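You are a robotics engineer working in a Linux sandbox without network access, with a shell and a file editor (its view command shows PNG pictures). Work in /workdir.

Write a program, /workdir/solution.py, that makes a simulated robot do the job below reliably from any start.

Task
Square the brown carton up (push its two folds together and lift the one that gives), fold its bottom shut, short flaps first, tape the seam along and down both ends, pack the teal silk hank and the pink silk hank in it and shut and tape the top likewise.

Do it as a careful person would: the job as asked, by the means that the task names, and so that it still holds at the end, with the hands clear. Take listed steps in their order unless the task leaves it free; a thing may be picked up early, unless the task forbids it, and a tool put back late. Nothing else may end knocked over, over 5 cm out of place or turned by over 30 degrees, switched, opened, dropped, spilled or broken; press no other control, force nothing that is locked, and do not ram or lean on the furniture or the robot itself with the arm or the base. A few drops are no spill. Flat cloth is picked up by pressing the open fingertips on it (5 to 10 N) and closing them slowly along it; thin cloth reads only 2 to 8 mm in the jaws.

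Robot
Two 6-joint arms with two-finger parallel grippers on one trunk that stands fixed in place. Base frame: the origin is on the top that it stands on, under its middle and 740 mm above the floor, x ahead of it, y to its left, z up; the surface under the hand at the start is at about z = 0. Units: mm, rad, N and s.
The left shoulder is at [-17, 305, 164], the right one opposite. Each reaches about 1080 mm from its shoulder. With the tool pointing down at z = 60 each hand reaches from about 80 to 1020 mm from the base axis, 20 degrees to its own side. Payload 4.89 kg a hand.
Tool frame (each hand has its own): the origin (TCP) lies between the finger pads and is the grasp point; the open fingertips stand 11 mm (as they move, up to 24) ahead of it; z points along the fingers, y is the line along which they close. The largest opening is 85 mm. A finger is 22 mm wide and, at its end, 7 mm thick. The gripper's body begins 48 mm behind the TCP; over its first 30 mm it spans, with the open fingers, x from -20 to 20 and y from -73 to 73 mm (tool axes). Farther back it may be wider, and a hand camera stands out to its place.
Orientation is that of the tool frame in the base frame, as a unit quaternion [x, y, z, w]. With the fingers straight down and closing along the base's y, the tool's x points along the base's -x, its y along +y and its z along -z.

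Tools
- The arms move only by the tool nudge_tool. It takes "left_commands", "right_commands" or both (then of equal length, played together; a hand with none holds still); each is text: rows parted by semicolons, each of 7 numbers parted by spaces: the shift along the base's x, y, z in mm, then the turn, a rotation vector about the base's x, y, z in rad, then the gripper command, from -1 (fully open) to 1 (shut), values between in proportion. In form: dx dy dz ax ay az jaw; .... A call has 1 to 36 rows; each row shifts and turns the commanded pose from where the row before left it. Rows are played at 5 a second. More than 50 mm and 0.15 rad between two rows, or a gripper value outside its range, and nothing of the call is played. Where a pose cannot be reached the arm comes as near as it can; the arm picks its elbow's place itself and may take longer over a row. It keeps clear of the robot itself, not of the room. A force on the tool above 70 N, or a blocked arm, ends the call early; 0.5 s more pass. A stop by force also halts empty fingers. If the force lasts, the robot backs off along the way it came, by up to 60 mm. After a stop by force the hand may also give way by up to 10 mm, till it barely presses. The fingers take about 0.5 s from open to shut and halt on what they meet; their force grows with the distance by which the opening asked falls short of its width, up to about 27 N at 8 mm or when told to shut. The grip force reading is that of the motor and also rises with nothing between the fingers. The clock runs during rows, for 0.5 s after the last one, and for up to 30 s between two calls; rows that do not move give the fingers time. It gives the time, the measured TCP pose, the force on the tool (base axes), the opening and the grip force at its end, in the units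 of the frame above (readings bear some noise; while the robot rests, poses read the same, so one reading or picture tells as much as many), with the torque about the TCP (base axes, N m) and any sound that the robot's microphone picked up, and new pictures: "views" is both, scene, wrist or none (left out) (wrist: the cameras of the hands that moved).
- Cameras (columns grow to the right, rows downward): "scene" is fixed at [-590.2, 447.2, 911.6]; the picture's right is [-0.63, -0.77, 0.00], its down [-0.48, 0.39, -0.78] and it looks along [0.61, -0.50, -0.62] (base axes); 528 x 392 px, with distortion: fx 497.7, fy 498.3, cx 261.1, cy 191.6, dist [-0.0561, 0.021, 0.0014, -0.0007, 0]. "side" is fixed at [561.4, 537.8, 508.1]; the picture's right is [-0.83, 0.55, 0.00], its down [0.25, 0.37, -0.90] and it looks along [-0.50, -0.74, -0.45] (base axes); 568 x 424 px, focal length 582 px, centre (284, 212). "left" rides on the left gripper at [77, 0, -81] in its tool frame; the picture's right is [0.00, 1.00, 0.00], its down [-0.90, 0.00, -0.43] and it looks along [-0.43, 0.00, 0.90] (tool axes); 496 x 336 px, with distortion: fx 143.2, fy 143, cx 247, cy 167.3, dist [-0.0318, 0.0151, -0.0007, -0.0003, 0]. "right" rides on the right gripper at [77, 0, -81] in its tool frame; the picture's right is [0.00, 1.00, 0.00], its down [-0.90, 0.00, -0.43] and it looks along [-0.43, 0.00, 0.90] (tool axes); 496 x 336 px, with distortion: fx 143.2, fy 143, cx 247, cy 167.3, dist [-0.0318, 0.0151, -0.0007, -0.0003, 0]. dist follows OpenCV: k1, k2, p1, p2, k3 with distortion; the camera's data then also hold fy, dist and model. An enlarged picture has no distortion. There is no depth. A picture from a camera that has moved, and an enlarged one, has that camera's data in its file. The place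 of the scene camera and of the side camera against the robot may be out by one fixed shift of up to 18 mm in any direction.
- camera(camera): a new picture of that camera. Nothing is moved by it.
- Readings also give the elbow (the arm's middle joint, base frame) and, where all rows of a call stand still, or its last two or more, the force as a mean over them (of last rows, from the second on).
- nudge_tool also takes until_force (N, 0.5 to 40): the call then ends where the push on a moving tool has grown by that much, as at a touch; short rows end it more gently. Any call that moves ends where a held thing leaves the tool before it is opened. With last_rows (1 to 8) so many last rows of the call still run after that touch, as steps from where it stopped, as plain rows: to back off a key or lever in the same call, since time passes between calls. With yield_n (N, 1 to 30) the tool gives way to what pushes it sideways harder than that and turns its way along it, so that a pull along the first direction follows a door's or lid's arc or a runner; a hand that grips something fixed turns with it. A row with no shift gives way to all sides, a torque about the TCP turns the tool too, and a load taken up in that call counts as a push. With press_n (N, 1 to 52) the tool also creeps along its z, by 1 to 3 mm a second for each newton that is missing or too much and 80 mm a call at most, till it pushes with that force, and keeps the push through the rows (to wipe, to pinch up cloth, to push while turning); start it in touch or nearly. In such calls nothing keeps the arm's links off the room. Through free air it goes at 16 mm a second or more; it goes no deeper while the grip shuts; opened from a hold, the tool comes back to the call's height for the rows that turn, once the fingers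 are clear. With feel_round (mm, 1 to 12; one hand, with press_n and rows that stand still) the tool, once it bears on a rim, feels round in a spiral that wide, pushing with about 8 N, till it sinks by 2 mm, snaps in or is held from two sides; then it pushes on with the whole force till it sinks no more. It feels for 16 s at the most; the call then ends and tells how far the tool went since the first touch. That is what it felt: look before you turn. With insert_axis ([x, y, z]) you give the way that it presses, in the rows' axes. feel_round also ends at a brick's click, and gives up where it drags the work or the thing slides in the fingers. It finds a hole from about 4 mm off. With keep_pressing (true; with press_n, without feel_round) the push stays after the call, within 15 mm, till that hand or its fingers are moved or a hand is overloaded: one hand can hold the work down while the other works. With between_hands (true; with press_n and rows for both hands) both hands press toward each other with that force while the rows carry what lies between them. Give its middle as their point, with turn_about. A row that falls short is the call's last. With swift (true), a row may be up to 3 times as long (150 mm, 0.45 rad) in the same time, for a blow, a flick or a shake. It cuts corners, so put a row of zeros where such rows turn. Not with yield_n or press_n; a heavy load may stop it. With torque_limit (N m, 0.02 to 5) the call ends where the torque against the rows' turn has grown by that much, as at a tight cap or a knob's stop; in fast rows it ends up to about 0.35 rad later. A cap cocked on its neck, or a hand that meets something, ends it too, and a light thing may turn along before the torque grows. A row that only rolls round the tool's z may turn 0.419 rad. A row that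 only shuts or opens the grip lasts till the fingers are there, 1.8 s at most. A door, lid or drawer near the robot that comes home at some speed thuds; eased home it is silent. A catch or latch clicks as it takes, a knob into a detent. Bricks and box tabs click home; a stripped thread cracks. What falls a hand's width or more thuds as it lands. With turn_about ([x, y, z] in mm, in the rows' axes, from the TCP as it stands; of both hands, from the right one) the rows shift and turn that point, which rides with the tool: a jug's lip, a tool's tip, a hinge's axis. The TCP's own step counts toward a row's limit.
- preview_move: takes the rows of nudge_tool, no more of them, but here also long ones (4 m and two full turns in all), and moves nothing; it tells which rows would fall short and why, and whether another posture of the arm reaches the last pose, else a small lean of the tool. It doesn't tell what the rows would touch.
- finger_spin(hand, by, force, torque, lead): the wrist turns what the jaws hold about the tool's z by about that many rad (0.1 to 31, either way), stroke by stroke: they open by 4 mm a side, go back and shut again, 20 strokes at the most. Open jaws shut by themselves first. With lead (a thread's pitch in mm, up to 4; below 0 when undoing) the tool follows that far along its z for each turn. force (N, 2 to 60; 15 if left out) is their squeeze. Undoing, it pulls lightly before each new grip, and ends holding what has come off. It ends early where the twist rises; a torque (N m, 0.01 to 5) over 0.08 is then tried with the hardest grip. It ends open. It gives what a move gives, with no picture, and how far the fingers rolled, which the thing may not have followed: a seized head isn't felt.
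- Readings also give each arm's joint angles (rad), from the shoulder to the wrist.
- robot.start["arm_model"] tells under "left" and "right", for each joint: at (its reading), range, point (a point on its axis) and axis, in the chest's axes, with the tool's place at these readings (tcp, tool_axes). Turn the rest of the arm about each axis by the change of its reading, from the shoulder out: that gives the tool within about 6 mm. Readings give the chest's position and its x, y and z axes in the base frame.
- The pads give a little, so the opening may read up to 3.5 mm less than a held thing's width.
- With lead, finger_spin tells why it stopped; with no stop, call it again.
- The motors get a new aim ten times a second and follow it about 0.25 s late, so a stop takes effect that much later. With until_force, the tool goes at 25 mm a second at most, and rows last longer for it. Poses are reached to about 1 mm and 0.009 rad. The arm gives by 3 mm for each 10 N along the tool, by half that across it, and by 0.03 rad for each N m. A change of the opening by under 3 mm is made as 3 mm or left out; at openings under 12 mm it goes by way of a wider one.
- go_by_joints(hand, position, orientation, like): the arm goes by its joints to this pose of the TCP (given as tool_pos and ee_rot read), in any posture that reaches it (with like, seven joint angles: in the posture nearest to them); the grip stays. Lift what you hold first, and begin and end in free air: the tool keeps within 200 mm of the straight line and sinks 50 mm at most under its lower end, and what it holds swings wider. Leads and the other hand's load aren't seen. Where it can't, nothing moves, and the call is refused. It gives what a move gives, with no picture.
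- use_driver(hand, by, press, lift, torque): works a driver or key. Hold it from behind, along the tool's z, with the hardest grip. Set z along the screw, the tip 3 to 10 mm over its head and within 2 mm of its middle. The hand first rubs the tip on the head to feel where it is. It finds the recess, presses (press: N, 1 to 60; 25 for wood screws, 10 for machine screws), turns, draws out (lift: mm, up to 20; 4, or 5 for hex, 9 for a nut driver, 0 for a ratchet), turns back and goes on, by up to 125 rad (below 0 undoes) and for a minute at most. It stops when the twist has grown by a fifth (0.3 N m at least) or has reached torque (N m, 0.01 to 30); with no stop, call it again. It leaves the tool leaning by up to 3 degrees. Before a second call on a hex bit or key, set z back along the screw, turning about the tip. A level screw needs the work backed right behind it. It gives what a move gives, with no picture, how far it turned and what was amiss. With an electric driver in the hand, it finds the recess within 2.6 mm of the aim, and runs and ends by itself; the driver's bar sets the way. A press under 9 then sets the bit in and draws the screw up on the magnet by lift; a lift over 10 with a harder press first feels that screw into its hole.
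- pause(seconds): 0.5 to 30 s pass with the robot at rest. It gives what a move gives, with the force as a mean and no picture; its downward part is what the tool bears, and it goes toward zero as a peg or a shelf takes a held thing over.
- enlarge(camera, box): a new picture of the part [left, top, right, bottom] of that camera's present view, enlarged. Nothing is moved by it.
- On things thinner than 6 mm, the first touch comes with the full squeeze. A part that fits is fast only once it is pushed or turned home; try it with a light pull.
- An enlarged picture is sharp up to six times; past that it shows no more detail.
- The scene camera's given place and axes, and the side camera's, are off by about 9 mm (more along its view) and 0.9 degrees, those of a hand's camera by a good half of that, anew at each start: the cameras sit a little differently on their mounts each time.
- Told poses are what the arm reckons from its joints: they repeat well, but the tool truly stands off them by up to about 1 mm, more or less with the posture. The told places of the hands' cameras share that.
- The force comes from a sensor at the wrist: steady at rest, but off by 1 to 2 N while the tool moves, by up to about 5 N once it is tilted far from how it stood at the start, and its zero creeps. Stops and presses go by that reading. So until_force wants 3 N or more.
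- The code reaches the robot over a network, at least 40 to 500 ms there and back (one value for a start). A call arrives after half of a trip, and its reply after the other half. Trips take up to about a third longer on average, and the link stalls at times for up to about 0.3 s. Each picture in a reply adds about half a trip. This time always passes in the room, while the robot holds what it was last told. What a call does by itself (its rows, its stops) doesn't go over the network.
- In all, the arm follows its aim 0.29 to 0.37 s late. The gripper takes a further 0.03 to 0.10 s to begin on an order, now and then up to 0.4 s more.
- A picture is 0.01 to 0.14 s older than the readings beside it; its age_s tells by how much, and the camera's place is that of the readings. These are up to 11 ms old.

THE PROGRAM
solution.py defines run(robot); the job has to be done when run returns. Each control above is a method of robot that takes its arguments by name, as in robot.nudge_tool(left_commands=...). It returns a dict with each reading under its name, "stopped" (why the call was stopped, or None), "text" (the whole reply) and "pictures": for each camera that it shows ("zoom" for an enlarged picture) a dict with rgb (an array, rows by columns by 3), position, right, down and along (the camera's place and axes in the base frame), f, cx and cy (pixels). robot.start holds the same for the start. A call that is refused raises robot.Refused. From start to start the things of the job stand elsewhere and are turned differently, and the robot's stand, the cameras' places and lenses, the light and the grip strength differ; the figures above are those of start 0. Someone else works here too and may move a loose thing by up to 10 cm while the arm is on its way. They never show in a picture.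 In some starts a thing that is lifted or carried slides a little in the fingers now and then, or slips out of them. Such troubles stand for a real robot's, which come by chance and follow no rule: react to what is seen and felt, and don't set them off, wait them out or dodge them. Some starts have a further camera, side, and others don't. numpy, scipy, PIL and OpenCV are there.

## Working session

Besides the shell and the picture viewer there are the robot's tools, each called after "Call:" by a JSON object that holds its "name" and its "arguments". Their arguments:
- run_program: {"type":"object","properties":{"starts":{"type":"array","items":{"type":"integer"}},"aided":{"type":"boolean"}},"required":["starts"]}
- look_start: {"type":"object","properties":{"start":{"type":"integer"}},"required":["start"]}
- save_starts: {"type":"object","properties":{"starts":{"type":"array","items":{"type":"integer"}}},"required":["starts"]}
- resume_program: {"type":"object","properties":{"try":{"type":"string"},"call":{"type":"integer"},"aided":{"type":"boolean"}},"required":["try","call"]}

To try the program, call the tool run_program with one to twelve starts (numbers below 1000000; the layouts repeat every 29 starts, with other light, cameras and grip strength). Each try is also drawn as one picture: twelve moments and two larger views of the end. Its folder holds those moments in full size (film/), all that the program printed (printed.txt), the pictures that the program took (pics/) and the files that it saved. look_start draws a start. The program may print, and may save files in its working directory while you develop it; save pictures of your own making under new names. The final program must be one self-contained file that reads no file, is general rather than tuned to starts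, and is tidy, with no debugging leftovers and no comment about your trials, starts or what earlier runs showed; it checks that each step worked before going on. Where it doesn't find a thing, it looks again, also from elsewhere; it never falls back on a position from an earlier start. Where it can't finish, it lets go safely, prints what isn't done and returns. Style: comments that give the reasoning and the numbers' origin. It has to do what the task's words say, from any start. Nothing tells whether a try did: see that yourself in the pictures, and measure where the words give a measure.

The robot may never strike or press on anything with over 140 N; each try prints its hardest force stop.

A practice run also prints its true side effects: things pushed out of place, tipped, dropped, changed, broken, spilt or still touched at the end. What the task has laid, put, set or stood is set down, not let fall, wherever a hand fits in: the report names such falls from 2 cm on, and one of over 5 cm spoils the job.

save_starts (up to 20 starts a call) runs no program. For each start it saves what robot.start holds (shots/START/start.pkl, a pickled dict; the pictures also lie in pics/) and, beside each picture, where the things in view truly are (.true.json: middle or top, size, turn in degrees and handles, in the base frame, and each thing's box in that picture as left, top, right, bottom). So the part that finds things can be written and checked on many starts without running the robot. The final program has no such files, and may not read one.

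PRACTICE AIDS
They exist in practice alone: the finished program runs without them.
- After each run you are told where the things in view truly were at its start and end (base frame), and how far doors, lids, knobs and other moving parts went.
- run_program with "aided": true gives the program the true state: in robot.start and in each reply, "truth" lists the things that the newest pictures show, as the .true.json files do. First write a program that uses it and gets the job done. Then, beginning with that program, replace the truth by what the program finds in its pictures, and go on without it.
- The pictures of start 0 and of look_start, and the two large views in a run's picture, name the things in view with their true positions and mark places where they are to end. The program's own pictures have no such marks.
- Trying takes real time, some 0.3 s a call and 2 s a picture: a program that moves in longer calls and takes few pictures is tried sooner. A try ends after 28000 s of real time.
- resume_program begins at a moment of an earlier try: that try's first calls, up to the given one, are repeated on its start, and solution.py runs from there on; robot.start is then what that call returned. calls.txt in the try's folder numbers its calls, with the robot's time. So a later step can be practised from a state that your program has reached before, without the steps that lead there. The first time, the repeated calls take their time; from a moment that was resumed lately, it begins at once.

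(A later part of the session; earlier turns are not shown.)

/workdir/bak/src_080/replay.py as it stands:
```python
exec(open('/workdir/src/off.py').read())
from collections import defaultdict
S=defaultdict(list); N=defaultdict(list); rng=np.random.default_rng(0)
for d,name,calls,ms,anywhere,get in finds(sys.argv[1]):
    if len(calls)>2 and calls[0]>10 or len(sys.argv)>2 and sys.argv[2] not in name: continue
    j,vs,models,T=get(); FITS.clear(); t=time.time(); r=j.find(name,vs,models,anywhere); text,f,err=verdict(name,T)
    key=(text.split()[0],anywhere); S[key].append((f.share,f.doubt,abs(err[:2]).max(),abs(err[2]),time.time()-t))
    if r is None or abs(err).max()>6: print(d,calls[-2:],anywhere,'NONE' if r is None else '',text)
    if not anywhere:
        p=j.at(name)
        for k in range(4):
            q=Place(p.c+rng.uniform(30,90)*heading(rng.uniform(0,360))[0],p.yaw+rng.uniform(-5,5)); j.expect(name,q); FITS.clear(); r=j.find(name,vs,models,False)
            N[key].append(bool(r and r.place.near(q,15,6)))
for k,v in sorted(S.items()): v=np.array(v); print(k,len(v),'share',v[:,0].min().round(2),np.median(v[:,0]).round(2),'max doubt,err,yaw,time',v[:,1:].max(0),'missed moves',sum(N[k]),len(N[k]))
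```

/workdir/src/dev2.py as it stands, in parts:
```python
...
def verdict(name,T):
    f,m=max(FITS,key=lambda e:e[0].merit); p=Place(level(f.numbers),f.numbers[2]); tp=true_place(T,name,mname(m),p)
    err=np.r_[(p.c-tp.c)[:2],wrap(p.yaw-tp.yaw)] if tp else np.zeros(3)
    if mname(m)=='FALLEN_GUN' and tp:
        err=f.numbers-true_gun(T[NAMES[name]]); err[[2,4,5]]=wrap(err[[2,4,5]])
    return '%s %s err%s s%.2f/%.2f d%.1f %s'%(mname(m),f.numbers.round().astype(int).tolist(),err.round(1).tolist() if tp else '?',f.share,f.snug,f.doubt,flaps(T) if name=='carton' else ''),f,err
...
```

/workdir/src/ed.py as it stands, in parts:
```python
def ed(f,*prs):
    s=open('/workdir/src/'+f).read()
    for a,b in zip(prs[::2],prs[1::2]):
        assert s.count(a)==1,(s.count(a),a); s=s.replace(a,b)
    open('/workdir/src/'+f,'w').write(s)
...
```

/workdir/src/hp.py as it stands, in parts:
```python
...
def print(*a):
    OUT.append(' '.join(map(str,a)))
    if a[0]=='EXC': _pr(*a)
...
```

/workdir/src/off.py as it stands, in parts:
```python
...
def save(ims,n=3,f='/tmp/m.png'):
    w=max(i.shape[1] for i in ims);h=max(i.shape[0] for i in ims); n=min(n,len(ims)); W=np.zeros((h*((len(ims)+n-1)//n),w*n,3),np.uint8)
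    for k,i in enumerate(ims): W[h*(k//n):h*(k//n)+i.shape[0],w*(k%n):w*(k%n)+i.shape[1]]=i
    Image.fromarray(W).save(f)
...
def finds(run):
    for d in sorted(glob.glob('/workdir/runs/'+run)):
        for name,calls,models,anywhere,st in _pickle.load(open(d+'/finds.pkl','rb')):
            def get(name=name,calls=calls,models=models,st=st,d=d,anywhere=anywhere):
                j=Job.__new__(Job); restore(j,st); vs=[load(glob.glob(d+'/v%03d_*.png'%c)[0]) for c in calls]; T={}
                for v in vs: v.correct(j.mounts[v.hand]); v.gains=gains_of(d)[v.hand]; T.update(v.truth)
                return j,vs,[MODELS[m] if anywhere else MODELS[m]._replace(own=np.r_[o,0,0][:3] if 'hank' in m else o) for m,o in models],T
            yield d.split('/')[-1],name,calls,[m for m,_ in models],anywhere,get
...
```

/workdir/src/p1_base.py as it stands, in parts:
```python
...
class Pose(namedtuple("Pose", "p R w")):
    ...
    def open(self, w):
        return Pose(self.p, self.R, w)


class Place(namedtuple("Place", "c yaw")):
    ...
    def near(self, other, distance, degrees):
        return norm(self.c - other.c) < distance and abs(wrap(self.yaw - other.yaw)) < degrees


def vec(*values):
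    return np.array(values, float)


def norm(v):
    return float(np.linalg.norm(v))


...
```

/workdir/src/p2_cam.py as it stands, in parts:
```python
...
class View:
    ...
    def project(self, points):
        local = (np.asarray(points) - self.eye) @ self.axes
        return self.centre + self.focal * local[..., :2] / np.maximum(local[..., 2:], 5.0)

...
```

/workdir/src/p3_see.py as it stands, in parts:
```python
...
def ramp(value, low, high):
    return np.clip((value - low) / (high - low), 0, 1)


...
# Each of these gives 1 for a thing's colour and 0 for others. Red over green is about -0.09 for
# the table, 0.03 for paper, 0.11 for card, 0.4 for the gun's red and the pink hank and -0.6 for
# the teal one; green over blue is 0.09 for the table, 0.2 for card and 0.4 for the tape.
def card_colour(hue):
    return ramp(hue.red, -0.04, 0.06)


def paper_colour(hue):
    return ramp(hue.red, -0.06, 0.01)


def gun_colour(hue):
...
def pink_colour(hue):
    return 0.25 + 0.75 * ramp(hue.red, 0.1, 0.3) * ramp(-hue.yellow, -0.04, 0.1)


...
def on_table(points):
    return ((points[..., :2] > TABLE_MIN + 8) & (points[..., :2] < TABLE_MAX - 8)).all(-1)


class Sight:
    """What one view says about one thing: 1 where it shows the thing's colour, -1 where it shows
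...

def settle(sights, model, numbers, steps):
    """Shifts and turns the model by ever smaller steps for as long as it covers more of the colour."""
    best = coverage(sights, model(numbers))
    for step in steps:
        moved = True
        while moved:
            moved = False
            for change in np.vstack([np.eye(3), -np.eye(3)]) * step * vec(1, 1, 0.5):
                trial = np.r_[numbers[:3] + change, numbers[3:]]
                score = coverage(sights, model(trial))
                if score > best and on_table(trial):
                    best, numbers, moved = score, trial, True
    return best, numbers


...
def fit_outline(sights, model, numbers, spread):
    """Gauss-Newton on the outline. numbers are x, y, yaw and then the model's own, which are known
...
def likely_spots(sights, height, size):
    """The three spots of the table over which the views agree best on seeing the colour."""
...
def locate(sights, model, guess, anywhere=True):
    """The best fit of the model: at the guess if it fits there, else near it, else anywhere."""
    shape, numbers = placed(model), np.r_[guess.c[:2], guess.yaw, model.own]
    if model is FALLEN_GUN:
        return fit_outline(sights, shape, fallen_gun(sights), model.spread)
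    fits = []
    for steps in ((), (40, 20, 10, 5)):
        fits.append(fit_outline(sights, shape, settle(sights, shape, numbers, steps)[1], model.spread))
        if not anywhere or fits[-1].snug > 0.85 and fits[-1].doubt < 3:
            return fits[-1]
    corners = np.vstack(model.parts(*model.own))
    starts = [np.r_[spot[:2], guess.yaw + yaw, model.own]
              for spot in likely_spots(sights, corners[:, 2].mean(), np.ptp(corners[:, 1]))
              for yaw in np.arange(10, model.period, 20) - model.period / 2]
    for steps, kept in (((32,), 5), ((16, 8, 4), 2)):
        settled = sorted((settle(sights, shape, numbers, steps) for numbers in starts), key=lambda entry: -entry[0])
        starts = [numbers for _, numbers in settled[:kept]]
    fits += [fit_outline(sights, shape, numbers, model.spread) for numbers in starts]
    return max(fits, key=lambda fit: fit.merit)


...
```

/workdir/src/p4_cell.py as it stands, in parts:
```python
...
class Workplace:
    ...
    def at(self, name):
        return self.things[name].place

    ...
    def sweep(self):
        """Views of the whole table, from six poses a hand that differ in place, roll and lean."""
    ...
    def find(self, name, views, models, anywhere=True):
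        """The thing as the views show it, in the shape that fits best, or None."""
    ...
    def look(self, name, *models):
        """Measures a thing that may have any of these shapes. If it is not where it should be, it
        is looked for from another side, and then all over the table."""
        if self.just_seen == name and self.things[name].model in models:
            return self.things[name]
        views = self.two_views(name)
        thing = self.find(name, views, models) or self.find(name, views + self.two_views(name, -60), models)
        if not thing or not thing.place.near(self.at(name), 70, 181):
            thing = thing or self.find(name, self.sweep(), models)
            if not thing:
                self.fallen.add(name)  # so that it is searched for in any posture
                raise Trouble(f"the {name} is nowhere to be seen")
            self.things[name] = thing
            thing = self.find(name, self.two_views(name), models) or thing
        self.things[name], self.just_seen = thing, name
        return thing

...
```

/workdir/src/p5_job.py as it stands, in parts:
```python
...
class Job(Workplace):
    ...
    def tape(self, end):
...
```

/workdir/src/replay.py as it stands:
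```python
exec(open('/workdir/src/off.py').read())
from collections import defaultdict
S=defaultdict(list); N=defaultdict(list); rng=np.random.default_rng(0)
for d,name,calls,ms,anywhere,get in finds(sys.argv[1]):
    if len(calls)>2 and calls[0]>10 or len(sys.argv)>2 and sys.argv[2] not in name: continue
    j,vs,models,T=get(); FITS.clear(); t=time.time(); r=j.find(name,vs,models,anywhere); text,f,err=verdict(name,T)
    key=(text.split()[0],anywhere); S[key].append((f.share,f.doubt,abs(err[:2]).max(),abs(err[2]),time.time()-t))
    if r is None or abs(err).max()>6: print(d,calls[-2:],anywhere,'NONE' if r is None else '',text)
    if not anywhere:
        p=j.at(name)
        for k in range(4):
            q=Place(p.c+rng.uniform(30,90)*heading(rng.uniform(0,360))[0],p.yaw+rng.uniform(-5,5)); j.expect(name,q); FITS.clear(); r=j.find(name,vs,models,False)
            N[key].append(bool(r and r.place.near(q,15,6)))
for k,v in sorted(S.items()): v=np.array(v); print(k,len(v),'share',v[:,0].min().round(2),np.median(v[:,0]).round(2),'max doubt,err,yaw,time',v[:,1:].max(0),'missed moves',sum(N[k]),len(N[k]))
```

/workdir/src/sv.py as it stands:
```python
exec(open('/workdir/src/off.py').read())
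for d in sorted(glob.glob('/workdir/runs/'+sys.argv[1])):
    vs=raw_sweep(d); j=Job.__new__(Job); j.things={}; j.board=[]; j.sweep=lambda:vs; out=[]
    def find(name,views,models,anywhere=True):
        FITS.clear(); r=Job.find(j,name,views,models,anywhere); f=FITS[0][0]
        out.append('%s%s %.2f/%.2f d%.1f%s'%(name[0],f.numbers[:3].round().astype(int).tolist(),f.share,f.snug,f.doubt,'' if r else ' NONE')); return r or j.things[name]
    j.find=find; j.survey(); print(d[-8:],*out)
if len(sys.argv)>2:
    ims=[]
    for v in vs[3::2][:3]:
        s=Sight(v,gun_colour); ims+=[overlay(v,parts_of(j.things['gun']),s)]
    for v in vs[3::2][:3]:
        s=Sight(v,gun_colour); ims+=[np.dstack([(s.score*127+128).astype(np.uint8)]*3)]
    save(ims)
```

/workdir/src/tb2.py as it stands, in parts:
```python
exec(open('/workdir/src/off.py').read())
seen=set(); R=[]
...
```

View /tmp/m.png

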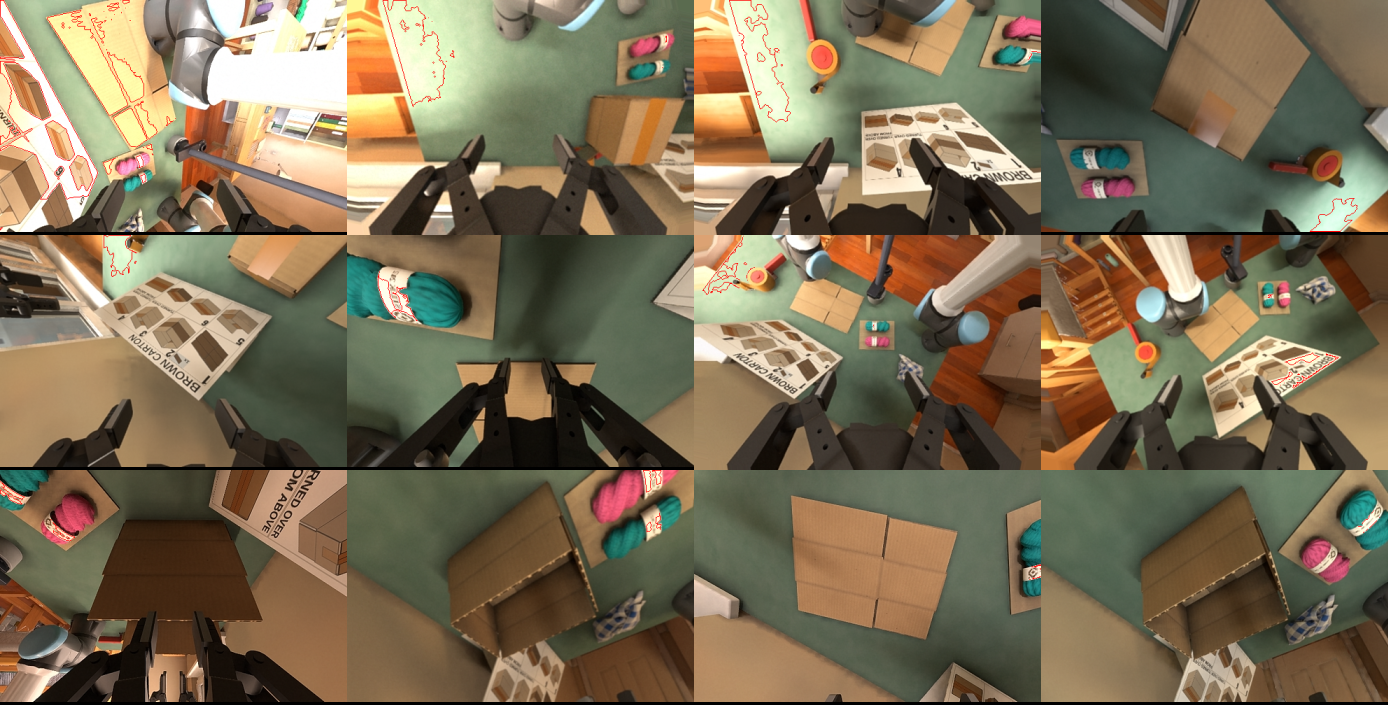

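```bash
cd /workdir/src; cat ed.py; python3 - <<'EOF'
exec(open('ed.py').read())
ed('p3_see.py','''# the teal one; green over blue is 0.09 for the table, 0.2 for card and 0.4 for the tape.
def card_colour(hue):
    return ramp(hue.red, -0.04, 0.06)


def paper_colour(hue):
    return ramp(hue.red, -0.06, 0.01)
''','''# the teal one; green over blue is 0.09 for the table, 0.2 for card and 0.4 for the tape.
# What is clipped has no hue, but the table is too dark for that unless the sun shines on it.
def card_colour(hue):
    return np.maximum(ramp(hue.red, -0.04, 0.06), 0.75 * hue.glare)


def paper_colour(hue):
    return np.maximum(ramp(hue.red, -0.06, 0.01), 0.75 * hue.glare)
''')
ed('p3_see.py','''def settle(sights, model, numbers, steps):
    """Shifts and turns the model by ever smaller steps for as long as it covers more of the colour."""''','''def settle(sights, model, numbers, steps, yaws):
    """Shifts the model, and turns it within yaws, by ever smaller steps while it covers more of the colour."""''')
ed('p3_see.py','''                if score > best and on_table(trial):''','''                if score > best and on_table(trial) and yaws[0] < trial[2] < yaws[1]:''')
ed('p3_see.py','''    fits = []
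    for steps in ((), (40, 20, 10, 5)):
        fits.append(fit_outline(sights, shape, settle(sights, shape, numbers, steps)[1], model.spread))''','''    # Turned end for end, the flat carton has the same outline but its folds elsewhere.
    fits, yaws = [], guess.yaw + vec(-0.5, 0.5) * model.period
    for steps in ((), (40, 20, 10, 5)):
        fits.append(fit_outline(sights, shape, settle(sights, shape, numbers, steps, yaws)[1], model.spread))''')
ed('p3_see.py','''    starts = [np.r_[spot[:2], guess.yaw + yaw, model.own]
              for spot in likely_spots(sights, corners[:, 2].mean(), np.ptp(corners[:, 1]))
              for yaw in np.arange(10, model.period, 20) - model.period / 2]
    for steps, kept in (((32,), 5), ((16, 8, 4), 2)):
        settled = sorted((settle(sights, shape, numbers, steps) for numbers in starts), key=lambda entry: -entry[0])
''','''    starts = [np.r_[spot[:2], yaw, model.own] for yaw in np.arange(yaws[0] + 10, yaws[1], 20)
              for spot in likely_spots(sights, corners[:, 2].mean(), np.ptp(corners[:, 1]))]
    for steps, kept in (((32,), 5), ((16, 8, 4), 2)):
        settled = sorted((settle(sights, shape, start, steps, yaws) for start in starts), key=lambda entry: -entry[0])
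''')
ed('p3_see.py','''    starts = [np.r_[spot[:2], yaw, model.own] for yaw in np.arange(yaws[0] + 10, yaws[1], 20)
              for spot in likely_spots(sights, corners[:, 2].mean(), np.ptp(corners[:, 1]))]
''','''    spots = likely_spots(sights, corners[:, 2].mean(), np.ptp(corners[:, 1]))
    starts = [np.r_[spot[:2], yaw, model.own] for spot in spots for yaw in np.arange(yaws[0] + 10, yaws[1], 20)]
''')
ed('p4_cell.py','''        if not thing or not thing.place.near(self.at(name), 70, 181):
            thing = thing or self.find(name, self.sweep(), models)
            if not thing:
''','''        if not thing or not thing.place.near(self.at(name), 70, 181):
            if not thing or not thing.place.near(self.at(name), 150, 181):  # farther than anyone moves it
                thing = self.find(name, self.sweep(), models)
            if not thing:
''')
EOF
(python3 replay.py '081*' > /tmp/r1.txt &  python3 replay.py '079_start21*' > /tmp/r2.txt & python3 replay.py '079_start23*' > /tmp/r3.txt & python3 sv.py '080*' > /tmp/r4.txt & wait); cat /tmp/r[1-4].txt; nproc
```

```text
def ed(f,*prs):
    s=open('/workdir/src/'+f).read()
    for a,b in zip(prs[::2],prs[1::2]):
        assert s.count(a)==1,(s.count(a),a); s=s.replace(a,b)
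    open('/workdir/src/'+f,'w').write(s)
def between(f,a,b,new):
    s=open('/workdir/src/'+f).read(); i=s.index(a); j=s.index(b,i+1) if b else len(s)
    open('/workdir/src/'+f,'w').write(s[:i]+new+s[j:])
081_start1001 [26] False  LEAFLET [507, -257, -84] err[4.1, -7.4, -0.5] s0.71/0.70 d0.8 
081_start1001 [28] False  LEAFLET [507, -257, -84] err[4.2, -7.3, -0.4] s0.71/0.69 d0.8 
081_start1003 [26] False  LEAFLET [492, -212, -86] err[2.4, -6.5, -0.3] s0.73/0.70 d0.7 
081_start1003 [28] False  LEAFLET [492, -212, -86] err[2.5, -6.4, -0.3] s0.72/0.70 d0.7 
081_start1004 [25, 27] True NONE LEAFLET [269, -110, -153] err[-206.3, 92.6, -70.2] s0.17/0.11 d1.7 
081_start1004 [33, 35] True NONE LEAFLET [308, -126, -163] err[-167.3, 76.6, -80.3] s0.32/0.23 d2.0 
081_start1004 [59, 61] True  LEAFLET [477, -209, -83] err[1.9, -6.2, 0.5] s0.98/0.78 d0.4 
081_start1004 [67, 69] True NONE LEAFLET [270, -117, -156] err[-204.5, 86.1, -72.7] s0.19/0.13 d2.0 
081_start1004 [93, 95] True  LEAFLET [477, -209, -83] err[1.8, -6.2, 0.5] s0.98/0.77 d0.3 
081_start1004 [101, 103] True NONE LEAFLET [301, -123, -161] err[-173.6, 80.2, -78.4] s0.24/0.20 d1.5 
081_start1004 [127, 129] True  LEAFLET [477, -209, -83] err[1.6, -6.0, 0.5] s0.98/0.79 d0.3 
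081_start1004 [135, 137] True NONE LEAFLET [270, -117, -155] err[-205.5, 86.4, -72.5] s0.21/0.14 d1.7 
081_start1004 [166] False  LEAFLET [479, -210, -83] err[3.8, -7.1, 0.0] s0.72/0.71 d0.6 
081_start1004 [175] False  LEAFLET [479, -211, -83] err[4.2, -8.0, -0.1] s0.81/0.81 d0.6 
081_start1004 [177] False  LEAFLET [479, -211, -83] err[4.2, -8.0, -0.1] s0.80/0.80 d0.6 
081_start1004 [236, 237] False  TUBE [437, -127, -79, 84] err[1.7, 6.6, -5.6] s0.76/0.56 d0.6 lw=81
081_start1008 [39, 42] True  FLAT [191, -304, -264] err[19.5, -152.0, 0.4] s0.99/0.91 d0.4 lw=2
081_start1008 [47, 49] True  FLAT [191, -304, -264] err[19.7, -152.1, 0.5] s0.97/0.88 d0.4 lw=2
081_start1008 [54, 56] True  FLAT [190, -304, -264] err[19.2, -151.9, 0.5] s1.00/0.94 d0.3 lw=2
081_start1008 [61, 63] True  FLAT [191, -303, -264] err[19.3, -151.5, 0.5] s1.00/0.94 d0.3 lw=2
081_start1008 [68, 70] True  FLAT [191, -304, -264] err[19.2, -151.7, 0.4] s1.00/0.94 d0.3 lw=2
081_start1008 [75, 77] True  FLAT [190, -304, -264] err[19.1, -151.7, 0.4] s1.00/0.94 d0.3 lw=2
('BOTTOM.long_in', True) 6 share 0.96 0.98 max doubt,err,yaw,time [0.32 1.99 0.7  6.99] missed moves 0 0
('BOTTOM.open', False) 6 share 0.77 0.89 max doubt,err,yaw,time [0.68 4.   1.49 0.26] missed moves 0 24
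('BOTTOM.open', True) 6 share 0.96 0.98 max doubt,err,yaw,time [0.43 5.02 0.93 1.43] missed moves 0 0
('BOTTOM.short_in', False) 3 share 0.84 0.95 max doubt,err,yaw,time [0.75 3.31 0.39 0.25] missed moves 0 12
('BOTTOM.short_in', True) 3 share 0.92 0.94 max doubt,err,yaw,time [0.38 4.22 0.37 5.95] missed moves 0 0
('BOTTOM.shut', False) 3 share 0.85 0.94 max doubt,err,yaw,time [0.94 4.35 0.35 0.22] missed moves 0 12
('BOTTOM.shut', True) 3 share 0.96 0.96 max doubt,err,yaw,time [0.26 2.41 0.81 6.81] missed moves 0 0
('FLAT', False) 9 share 0.82 0.97 max doubt,err,yaw,time [1.34 4.24 1.66 0.21] missed moves 1 36
('FLAT', True) 19 share 0.94 1.0 max doubt,err,yaw,time [  0.48 152.1    0.59   3.67] missed moves 0 0
('GUN', False) 12 share 0.91 0.96 max doubt,err,yaw,time [0.78 2.02 1.35 0.12] missed moves 3 48
('GUN', True) 19 share 0.91 0.96 max doubt,err,yaw,time [0.83 2.42 0.99 6.92] missed moves 0 0
('LEAFLET', False) 15 share 0.71 0.8 max doubt,err,yaw,time [1.25 8.01 0.47 0.14] missed moves 2 60
('LEAFLET', True) 28 share 0.17 0.92 max doubt,err,yaw,time [  2.02 206.25  80.31   2.18] missed moves 0 0
('ON_END', False) 3 share 0.77 0.81 max doubt,err,yaw,time [1.12 3.   2.61 0.17] missed moves 0 12
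('ON_END', True) 3 share 0.87 0.99 max doubt,err,yaw,time [0.44 2.7  1.1  2.24] missed moves 0 0
('TOP.long_in', True) 6 share 0.93 0.94 max doubt,err,yaw,time [0.28 1.47 0.59 7.69] missed moves 0 0
('TOP.open', False) 4 share 0.89 1.0 max doubt,err,yaw,time [0.87 2.81 1.53 0.21] missed moves 0 16
('TOP.open', True) 13 share 0.92 0.96 max doubt,err,yaw,time [0.48 2.45 0.68 4.61] missed moves 0 0
('TOP.short_in', False) 3 share 0.84 0.87 max doubt,err,yaw,time [0.64 4.27 0.47 0.28] missed moves 0 12
('TOP.short_in', True) 3 share 0.94 0.96 max doubt,err,yaw,time [0.42 1.87 0.69 4.73] missed moves 0 0
('TOP.shut', False) 3 share 0.91 0.99 max doubt,err,yaw,time [0.94 1.63 0.55 0.15] missed moves 0 12
('TOP.shut', True) 9 share 0.94 0.96 max doubt,err,yaw,time [0.31 2.05 1.09 6.6 ] missed moves 0 0
('TUBE', False) 3 share 0.67 0.74 max doubt,err,yaw,time [0.8  6.64 5.57 0.2 ] missed moves 0 12
('TUBE', True) 3 share 0.91 0.94 max doubt,err,yaw,time [0.31 2.68 0.31 2.96] missed moves 0 0
('UPRIGHT', False) 3 share 0.97 0.99 max doubt,err,yaw,time [0.66 4.52 1.   0.29] missed moves 0 12
('UPRIGHT', True) 3 share 0.95 0.98 max doubt,err,yaw,time [0.42 3.66 0.74 2.93] missed moves 0 0
('pink', False) 3 share 0.79 0.8 max doubt,err,yaw,time [0.65 2.42 1.48 0.13] missed moves 0 12
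('pink', True) 13 share 0.64 0.84 max doubt,err,yaw,time [1.38 2.19 0.87 3.87] missed moves 0 0
('teal', False) 3 share 0.78 0.78 max doubt,err,yaw,time [0.72 1.72 0.83 0.15] missed moves 0 12
('teal', True) 13 share 0.79 0.82 max doubt,err,yaw,time [1.29 1.85 1.14 4.33] missed moves 0 0
('BOTTOM.long_in', True) 6 share 0.98 0.99 max doubt,err,yaw,time [0.29 1.68 0.59 5.29] missed moves 0 0
('BOTTOM.open', False) 6 share 0.87 1.0 max doubt,err,yaw,time [0.64 2.99 0.59 0.26] missed moves 0 24
('BOTTOM.open', True) 6 share 0.94 0.98 max doubt,err,yaw,time [0.4  2.39 0.43 1.49] missed moves 0 0
('BOTTOM.short_in', False) 3 share 0.86 0.97 max doubt,err,yaw,time [0.65 0.84 0.69 0.22] missed moves 0 12
('BOTTOM.short_in', True) 3 share 0.95 0.95 max doubt,err,yaw,time [0.34 1.54 0.38 5.68] missed moves 0 0
('BOTTOM.shut', False) 3 share 0.9 0.96 max doubt,err,yaw,time [0.69 0.8  1.05 0.23] missed moves 0 12
('BOTTOM.shut', True) 3 share 0.97 0.98 max doubt,err,yaw,time [0.24 2.43 0.34 7.01] missed moves 0 0
('FLAT', False) 9 share 0.88 0.97 max doubt,err,yaw,time [1.05 4.12 1.83 0.23] missed moves 2 36
('FLAT', True) 12 share 0.99 1.0 max doubt,err,yaw,time [0.46 3.11 0.89 3.24] missed moves 0 0
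('GUN', False) 13 share 0.76 0.96 max doubt,err,yaw,time [0.72 2.9  1.31 0.15] missed moves 2 52
('GUN', True) 19 share 0.92 0.95 max doubt,err,yaw,time [0.71 2.16 1.18 6.33] missed moves 0 0
('LEAFLET', False) 6 share 0.68 0.86 max doubt,err,yaw,time [1.15 5.38 0.32 0.1 ] missed moves 1 24
('LEAFLET', True) 15 share 0.87 0.93 max doubt,err,yaw,time [0.93 4.15 0.64 1.78] missed moves 0 0
('ON_END', False) 3 share 0.98 1.0 max doubt,err,yaw,time [0.68 2.02 2.47 0.2 ] missed moves 0 12
('ON_END', True) 3 share 0.88 0.89 max doubt,err,yaw,time [0.37 2.42 0.43 2.41] missed moves 0 0
('TOP.long_in', True) 6 share 0.94 0.94 max doubt,err,yaw,time [0.26 2.21 0.99 6.55] missed moves 0 0
('TOP.open', False) 4 share 0.93 0.99 max doubt,err,yaw,time [0.57 2.87 0.96 0.21] missed moves 0 16
('TOP.open', True) 13 share 0.95 0.98 max doubt,err,yaw,time [0.4  1.7  0.65 5.07] missed moves 0 0
('TOP.short_in', False) 3 share 0.87 0.9 max doubt,err,yaw,time [0.57 2.48 0.3  0.24] missed moves 0 12
('TOP.short_in', True) 3 share 0.96 0.98 max doubt,err,yaw,time [0.44 1.85 0.32 6.24] missed moves 0 0
('TOP.shut', False) 3 share 0.93 0.99 max doubt,err,yaw,time [0.42 2.03 0.29 0.14] missed moves 0 12
('TOP.shut', True) 9 share 0.95 0.97 max doubt,err,yaw,time [0.28 2.23 0.44 7.22] missed moves 0 0
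('TUBE', False) 3 share 0.75 0.76 max doubt,err,yaw,time [0.84 4.74 3.36 0.18] missed moves 0 12
('TUBE', True) 3 share 0.87 0.91 max doubt,err,yaw,time [0.32 1.4  0.6  3.45] missed moves 0 0
('UPRIGHT', False) 3 share 0.99 1.0 max doubt,err,yaw,time [0.45 0.94 0.25 0.24] missed moves 0 12
('UPRIGHT', True) 3 share 0.97 0.98 max doubt,err,yaw,time [0.4  2.41 0.41 2.84] missed moves 0 0
('pink', False) 3 share 0.8 0.82 max doubt,err,yaw,time [0.64 1.26 0.74 0.15] missed moves 1 12
('pink', True) 12 share 0.8 0.82 max doubt,err,yaw,time [1.42 2.91 0.66 4.55] missed moves 0 0
('teal', False) 3 share 0.79 0.81 max doubt,err,yaw,time [0.73 1.65 0.69 0.15] missed moves 0 12
('teal', True) 12 share 0.78 0.82 max doubt,err,yaw,time [1.42 2.3  0.79 4.14] missed moves 0 0
079_start233 [26] False  LEAFLET [469, -310, -84] err[0.8, -8.3, -0.2] s0.65/0.64 d0.9 
('BOTTOM.long_in', True) 6 share 0.98 0.99 max doubt,err,yaw,time [0.27 2.   0.67 5.92] missed moves 0 0
('BOTTOM.open', False) 6 share 0.92 1.0 max doubt,err,yaw,time [0.78 2.48 1.08 0.24] missed moves 0 24
('BOTTOM.open', True) 6 share 0.97 0.99 max doubt,err,yaw,time [0.4  2.18 0.71 1.48] missed moves 0 0
('BOTTOM.short_in', False) 3 share 0.88 0.99 max doubt,err,yaw,time [0.71 1.3  0.75 0.29] missed moves 0 12
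('BOTTOM.short_in', True) 3 share 0.95 0.96 max doubt,err,yaw,time [0.35 1.3  0.48 5.39] missed moves 0 0
('BOTTOM.shut', False) 3 share 0.9 0.94 max doubt,err,yaw,time [0.81 0.78 1.41 0.25] missed moves 0 12
('BOTTOM.shut', True) 3 share 0.97 0.98 max doubt,err,yaw,time [0.26 1.51 0.33 6.7 ] missed moves 0 0
('FLAT', False) 9 share 0.92 0.98 max doubt,err,yaw,time [1.3  3.56 1.82 0.25] missed moves 1 36
('FLAT', True) 12 share 0.97 1.0 max doubt,err,yaw,time [0.44 1.89 0.5  3.7 ] missed moves 0 0
('GUN', False) 12 share 0.82 0.95 max doubt,err,yaw,time [0.78 1.66 1.38 0.14] missed moves 3 48
('GUN', True) 18 share 0.88 0.94 max doubt,err,yaw,time [0.73 1.89 0.83 6.75] missed moves 0 0
('LEAFLET', False) 6 share 0.65 0.92 max doubt,err,yaw,time [0.87 8.27 0.71 0.1 ] missed moves 0 24
('LEAFLET', True) 15 share 0.84 0.94 max doubt,err,yaw,time [0.95 2.86 1.08 2.7 ] missed moves 0 0
('ON_END', False) 3 share 0.91 0.99 max doubt,err,yaw,time [0.68 3.08 1.69 0.25] missed moves 0 12
('ON_END', True) 3 share 0.88 0.9 max doubt,err,yaw,time [0.4  1.09 0.21 2.08] missed moves 0 0
('TOP.long_in', True) 6 share 0.93 0.95 max doubt,err,yaw,time [0.27 2.11 0.71 7.36] missed moves 0 0
('TOP.open', False) 4 share 0.96 1.0 max doubt,err,yaw,time [0.59 2.01 0.5  0.21] missed moves 0 16
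('TOP.open', True) 14 share 0.96 0.98 max doubt,err,yaw,time [0.41 1.95 0.37 5.01] missed moves 0 0
('TOP.short_in', False) 3 share 0.85 0.88 max doubt,err,yaw,time [0.66 2.24 0.52 0.27] missed moves 0 12
('TOP.short_in', True) 3 share 0.96 0.98 max doubt,err,yaw,time [0.42 1.18 0.77 5.4 ] missed moves 0 0
('TOP.shut', False) 3 share 0.98 0.99 max doubt,err,yaw,time [0.43 2.77 0.2  0.16] missed moves 0 12
('TOP.shut', True) 9 share 0.96 0.98 max doubt,err,yaw,time [0.29 2.34 0.47 5.64] missed moves 0 0
('TUBE', False) 3 share 0.72 0.86 max doubt,err,yaw,time [0.79 4.17 3.42 0.19] missed moves 0 12
('TUBE', True) 3 share 0.92 0.92 max doubt,err,yaw,time [0.29 1.34 0.56 2.98] missed moves 0 0
('UPRIGHT', False) 3 share 1.0 1.0 max doubt,err,yaw,time [0.54 0.92 0.22 0.29] missed moves 0 12
('UPRIGHT', True) 3 share 0.98 0.99 max doubt,err,yaw,time [0.39 1.92 0.4  3.42] missed moves 0 0
('pink', False) 3 share 0.8 0.8 max doubt,err,yaw,time [0.67 0.59 0.77 0.13] missed moves 1 12
('pink', True) 13 share 0.81 0.83 max doubt,err,yaw,time [1.44 2.01 0.66 4.07] missed moves 0 0
('teal', False) 4 share 0.76 0.79 max doubt,err,yaw,time [0.78 1.17 1.12 0.15] missed moves 0 16
('teal', True) 13 share 0.8 0.81 max doubt,err,yaw,time [1.24 2.   1.1  4.59] missed moves 0 0
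tart1001 t[260, 169, -43] 0.84/0.78 d1.2 p[201, 106, -42] 0.85/0.82 d1.2 l[504, -249, -85] 0.90/0.85 d0.3 g[148, -592, -1] 0.92/0.86 d0.8 c[158, -166, -90] 0.96/0.96 d0.4
tart1002 t[248, 128, -75] 0.85/0.80 d1.2 p[166, 105, -75] 0.84/0.81 d1.3 l[454, -208, -96] 0.93/0.88 d0.3 g[252, -581, 12] 0.95/0.91 d0.7 c[134, -178, -93] 0.98/0.98 d0.4
tart1003 t[244, 152, -73] 0.84/0.78 d1.2 p[162, 128, -73] 0.84/0.80 d1.3 l[490, -204, -86] 0.90/0.86 d0.3 g[262, -594, 3] 0.99/0.96 d0.7 c[116, -169, -111] 0.99/0.99 d0.5
tart1004 t[228, 83, -177] 0.81/0.75 d1.3 p[232, -2, -177] 0.64/0.61 d1.4 l[475, -201, -83] 0.88/0.85 d0.3 g[212, -548, 7] 0.97/0.94 d0.7 c[151, -186, -70] 0.94/0.90 d0.4
tart1005 t[251, 123, -61] 0.81/0.77 d1.3 p[176, 82, -61] 0.84/0.79 d1.3 l[488, -192, -88] 0.91/0.88 d0.3 g[162, -593, 24] 0.92/0.89 d0.8 c[168, -210, -122] 0.98/0.97 d0.4
tart1006 t[231, 95, -125] 0.84/0.79 d1.3 p[160, 145, -125] 0.83/0.81 d1.4 l[503, -243, -108] 0.93/0.91 d0.3 g[240, -599, -5] 0.96/0.93 d0.7 c[140, -183, -83] 0.97/0.97 d0.4
tart1007 t[181, 100, -74] 0.82/0.78 d1.2 p[262, 125, -73] 0.83/0.80 d1.1 l[463, -267, -80] 0.88/0.85 d0.3 g[231, -608, -6] 0.94/0.90 d0.8 c[190, -143, -83] 0.99/0.95 d0.3
tart1008 t[165, 99, -62] 0.83/0.79 d1.2 p[240, 141, -62] 0.85/0.83 d1.1 l[503, -188, -91] 0.92/0.88 d0.3 g[262, -605, -14] 0.96/0.90 d0.7 c[172, -151, -84] 0.99/0.97 d0.3
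tart1009 t[193, 159, -147] 0.82/0.79 d1.4 p[239, 87, -147] 0.83/0.81 d1.2 l[461, -253, -84] 0.89/0.85 d0.3 g[238, -583, -2] 0.97/0.94 d0.7 c[107, -208, -91] 1.00/1.00 d0.5
tart1010 t[233, 33, -174] 0.84/0.80 d1.1 p[222, 118, -173] 0.84/0.81 d1.3 l[459, -184, -90] 0.91/0.87 d0.3 g[149, -603, 10] 0.91/0.86 d0.9 c[188, -171, -80] 0.99/0.94 d0.4
2
```

View /workdir/runs/080_start1003/film.png

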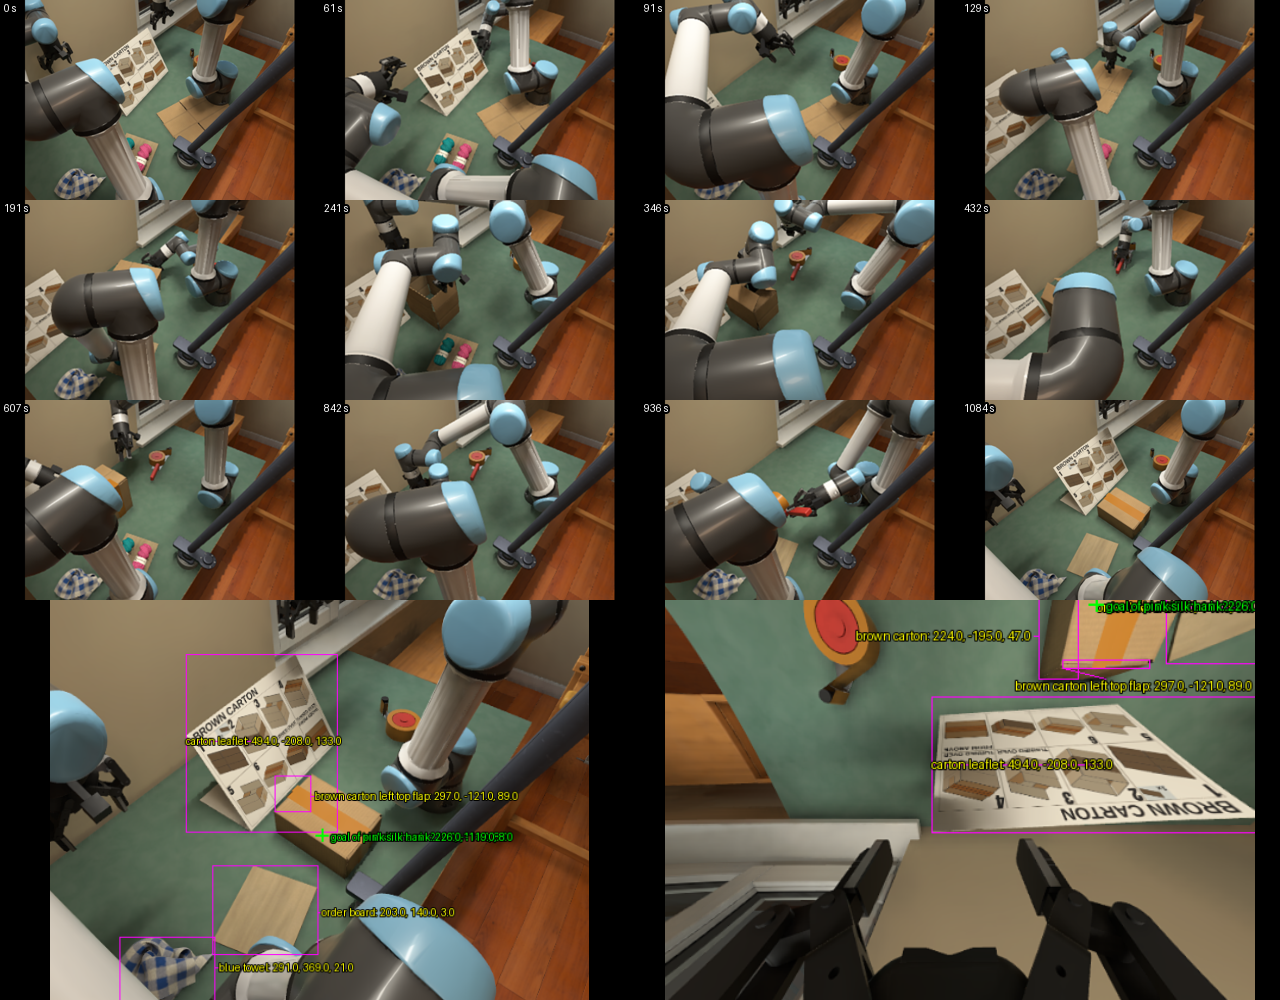

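```bash
cd /workdir/runs; for d in 080_start1003 081_start1003 080_start1001 081_start1001; do awk '{printf "%s", substr($4,1,1)} NR%100==0{printf "|"}' $d/calls.txt; echo; done; ls 080_start1003/pics | grep png | tr '\n' ' ' | sed 's/.png//g; s/_zoom/z/g' 
```

```text
pnccnccnccnccnccnccnenennenennnnnennenenennennnnnnneenneennnnnnnnneenneennnnnnnnnnneenneennnnnnnnnee|nneennnnnneenneennnneenneennnnneenenennennnnnnnenenneennennnnnnneenenenenenenenenennnnnnnnnnnenennen|nnnnnneneneenneennnnnneneneennennnncnnncnnnnnnneenneenneennnnnneenneennnnnneenneennnneenneennnnnneen|enenenennnennnnnnneeneenenennennnnnneeneneneneneneneneneennennnnnnneeneeneeneenneennnneenneennnnneen|enenneennennnncnnncnnnnnnneenneenenennnennnnnnnenenneennennnnnnnennenenennenennnnnenen
pnccnccnccnccnccnccnenennenennnnnennenenennennnnnnneenneennnnnnnnneenneennnnnnnnnnneenneennnnnnnneen|neennnnnneenneennnneenneennnnneenenennennnnnnneneneennnennnncnnncnnnnnnneenneenneennnnnneenneennnnnn|eenneennnneenenenenennnennnnnnneeneenenennennnnnnneeneeneeneenneennnneenneennnnneeneneneennennnncnnn|cnnnnnnneenneenenennnennnnnnnenenneennennnnnnenenennennenennnnnenen
pnccnccnccnccnccnccnenennenennnnnennenenennennnnnnneenneennnnnnnnneenneennnnnnnnnnneenneennnnnnnnnee|nneennnnnneenneennnneeneennnnneenenennennnnnnnenenneennennnncnnncnnnnnnneenneenneennnnnnneenneennnnn|neenneennnneenneennnnnneenenenenennennnnnnneeneenenennennnnnnneeneeneeneenneennnneenneennnnneenenene|ennennnncnnncnnnnnnneenneeneneneennennnncnnncnnnnnnneenneenenennnennnnnnnenenneennennnnnnnennenenenn|enennnnnenen
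pnccnccnccnccnccnccnenennenennnnnennenenennennnnnneenneennnnnnnnneenneennnnnnnnnnneenneennnnnnnnneen|neennnnnneenneennnneeneennnnneenenennennnnnnneneneennnennnncnnncnnnnnnneenneenneennnnnneenneennnnnne|enneennnneenenenenennennnnnnneeneenenennennnnnnneeneeneeneenneennnneenneennnnneenenenneennennnncnnnc|nnnnnnneenneenenennnennnnnnnenenneennennnnnnnennenenennenennnnnenen
000_left 000_right 000_scene 000_side 003_left 004_right 007_left 008_right 010_left 011_right 014_left 015_right 018_left 019_right 021_left 022_right 025z 027z 031z 033z 042z 046z 048z 051z 055z 066z 067z 071z 072z 084z 085z 089z 090z 105z 106z 109z 110z 122z 123z 127z 128z 136z 137z 141z 142z 148z 149z 153z 154z 161z 162z 164z 166z 170z 179z 181z 184z 185z 189z 198z 199z 201z 203z 205z 207z 210z 212z 214z 216z 230z 232z 235z 244z 246z 248z 249z 253z 254z 261z 263z 266z 267z 270z 275_right 280_right 288z 289z 293z 294z 297z 298z 305z 306z 310z 311z 318z 319z 322z 323z 329z 330z 333z 334z 341z 342z 344z 347z 349z 351z 355z 364z 365z 367z 368z 370z 372z 375z 382z 383z 386z 388z 390z 392z 394z 396z 398z 400z 402z 403z 406z 415z 416z 418z 419z 421z 422z 424z 425z 428z 429z 435z 436z 439z 440z 446z 447z 449z 452z 455z 456z 459z 464_right 468_right 477z 478z 481z 482z 484z 486z 491z 499z 501z 504z 505z 508z 516z 520z 522z 524z 527z 529z 535z 537z 
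```

```bash
cd /workdir/runs; ls 080_start1001/pics | grep png | tr '\n' ' ' | sed 's/.png//g; s/_zoom/z/g' | cut -c380-; cat ../mont.py
```

```text
0_right 209z 210z 213z 214z 218z 219z 227z 228z 232z 233z 240z 241z 245z 246z 251z 252z 255z 256z 264z 265z 267z 269z 271z 274z 277z 286z 287z 289z 290z 292z 294z 297z 306z 307z 309z 310z 312z 313z 315z 316z 320z 321z 326z 327z 330z 331z 338z 339z 341z 343z 345z 346z 350z 355_right 359_right 368z 369z 372z 373z 375z 377z 379z 380z 384z 389_right 393_right 402z 403z 406z 407z 409z 411z 415z 424z 426z 429z 430z 433z 442z 445z 447z 449z 452z 454z 460z 463z 
import sys
from PIL import Image, ImageDraw
out=sys.argv[1]; fs=sys.argv[3:]; n=min(len(fs),int(sys.argv[2]))
ims=[Image.open(f).convert('RGB') for f in fs]
w=max(i.width for i in ims); h=max(i.height for i in ims)
W=Image.new('RGB',(w*n,h*((len(ims)+n-1)//n)))
for k,i in enumerate(ims):
    ImageDraw.Draw(i).text((3,3),fs[k].split('/')[-1],fill=(255,255,0))
    W.paste(i,(w*(k%n),h*(k//n)))
W.save(out)
```

```bash
cd /workdir/runs/080_start1001/pics; python3 /workdir/mont.py /tmp/m.png 3 368_zoom.png 372_zoom.png 373_zoom.png 359_right.png 406_zoom.png 407_zoom.png
```

```text
(no output)
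```

View /tmp/m.png

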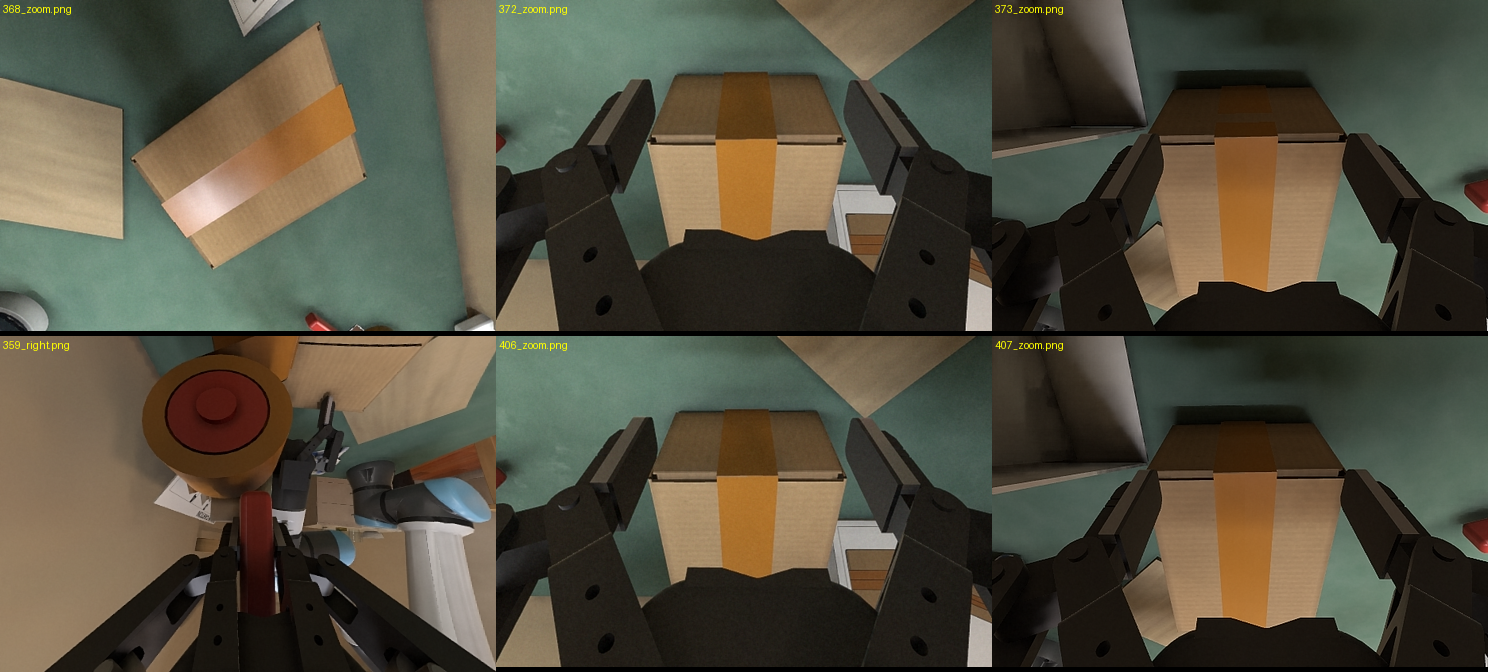

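```bash
cd /workdir/src; cat > pk.py <<'EOF'
exec(open('/workdir/src/off.py').read())
ims=[];sc=[]
for d,name,calls,ms,anywhere,get in finds('081_start1004'):
    if name=='pink hank':
        j,vs,models,T=get(); FITS.clear(); r=j.find(name,vs,models,anywhere); print(calls,verdict(name,T)[0])
        for v in (vs[0:8:2] if len(vs)>2 else vs[:1]):
            c=v.project(r.place.c+27*Z).astype(int); k=int(v.focal[0]*90/norm(v.eye-r.place.c)); s=Sight(v,pink_colour)
            sl=np.s_[max(0,c[1]-k):c[1]+k,max(0,c[0]-k):c[0]+k]
            if v.rgb[sl].size: ims.append(cv2.resize(v.rgb[sl],(160,160))); sc.append(cv2.resize(np.dstack([(s.score*127+128).astype(np.uint8)]*3)[sl],(160,160)))
im=np.array(Image.open('/workdir/runs/080_start1001/pics/373_zoom.png').convert('RGB'))[70:160,210:300]
save(ims+[cv2.resize(cv2.convertScaleAbs(im,alpha=1.6),(160,160))]+sc,len(ims)+1)
EOF
python3 pk.py
```

```text
[3, 4, 6, 7, 9, 10, 12, 13, 15, 16, 18, 19] pink hank [232, -2, -178, 28, 2, 0] err[0.1, 0.0, -0.9] s0.64/0.62 d1.4 
[382, 384] pink hank [231, -1, -176, 30, 2, 3] err[-0.6, -1.0, -0.4] s0.81/0.57 d0.5 
[401, 404] pink hank [231, -2, -176, 29, 1, 3] err[-0.5, -1.6, -0.4] s0.78/0.56 d0.5 
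[407] pink hank [232, -2, -177, 33, 0, 2] err[-0.3, -2.4, -1.5] s0.79/0.58 d0.7 
[421, 422] pink hank [436, 5, -90, 35, 0, 2] err[-0.4, -0.9, -0.2] s0.87/0.62 d0.5 
```

View /tmp/m.png

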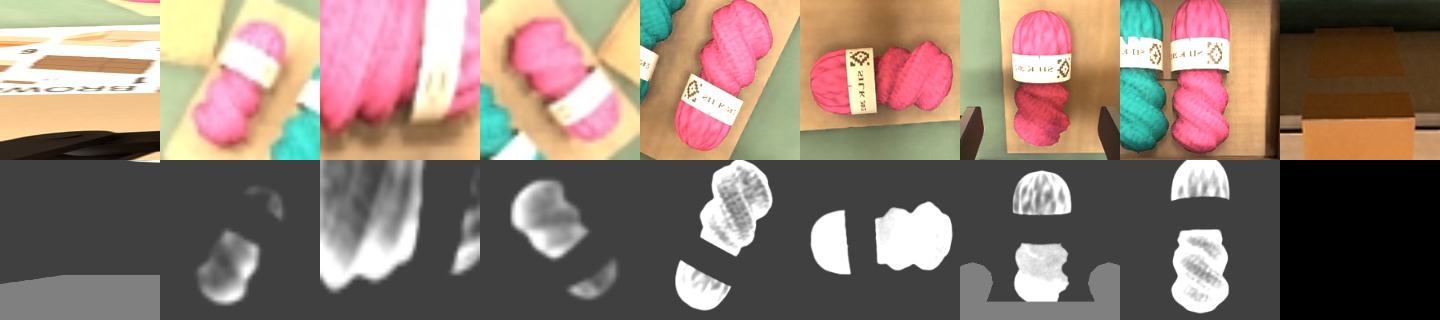

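```bash
cd /workdir/src; python3 - <<'EOF'
exec(open('ed.py').read())
ed('p3_see.py','''ramp(hue.red, 0.1, 0.3) * ramp(-hue.yellow, -0.04, 0.1)''','''ramp(hue.red + 0.15 * hue.glare, 0.1, 0.3) * ramp(-hue.yellow, -0.04, 0.1)''')
EOF
python3 pk.py; python3 replay.py '079*' pink | tail -3; ./mk
```

```text
[3, 4, 6, 7, 9, 10, 12, 13, 15, 16, 18, 19] pink hank [232, -3, -177, 29, 1, 0] err[0.1, -0.6, -0.5] s0.79/0.77 d1.2 
[382, 384] pink hank [231, -1, -176, 30, 1, 3] err[-0.6, -1.0, -0.3] s0.81/0.57 d0.5 
[401, 404] pink hank [231, -2, -176, 30, 1, 3] err[-0.5, -1.8, -0.4] s0.80/0.57 d0.5 
[407] pink hank [232, -2, -177, 33, 0, 2] err[-0.4, -2.4, -1.5] s0.79/0.58 d0.7 
[421, 422] pink hank [436, 5, -90, 35, 0, 2] err[-0.4, -0.9, -0.2] s0.87/0.62 d0.5 
('pink', False) 10 share 0.79 0.81 max doubt,err,yaw,time [0.67 1.7  1.35 0.09] missed moves 0 40
('pink', True) 41 share 0.8 0.83 max doubt,err,yaw,time [1.44 2.91 0.86 1.97] missed moves 0 0
```

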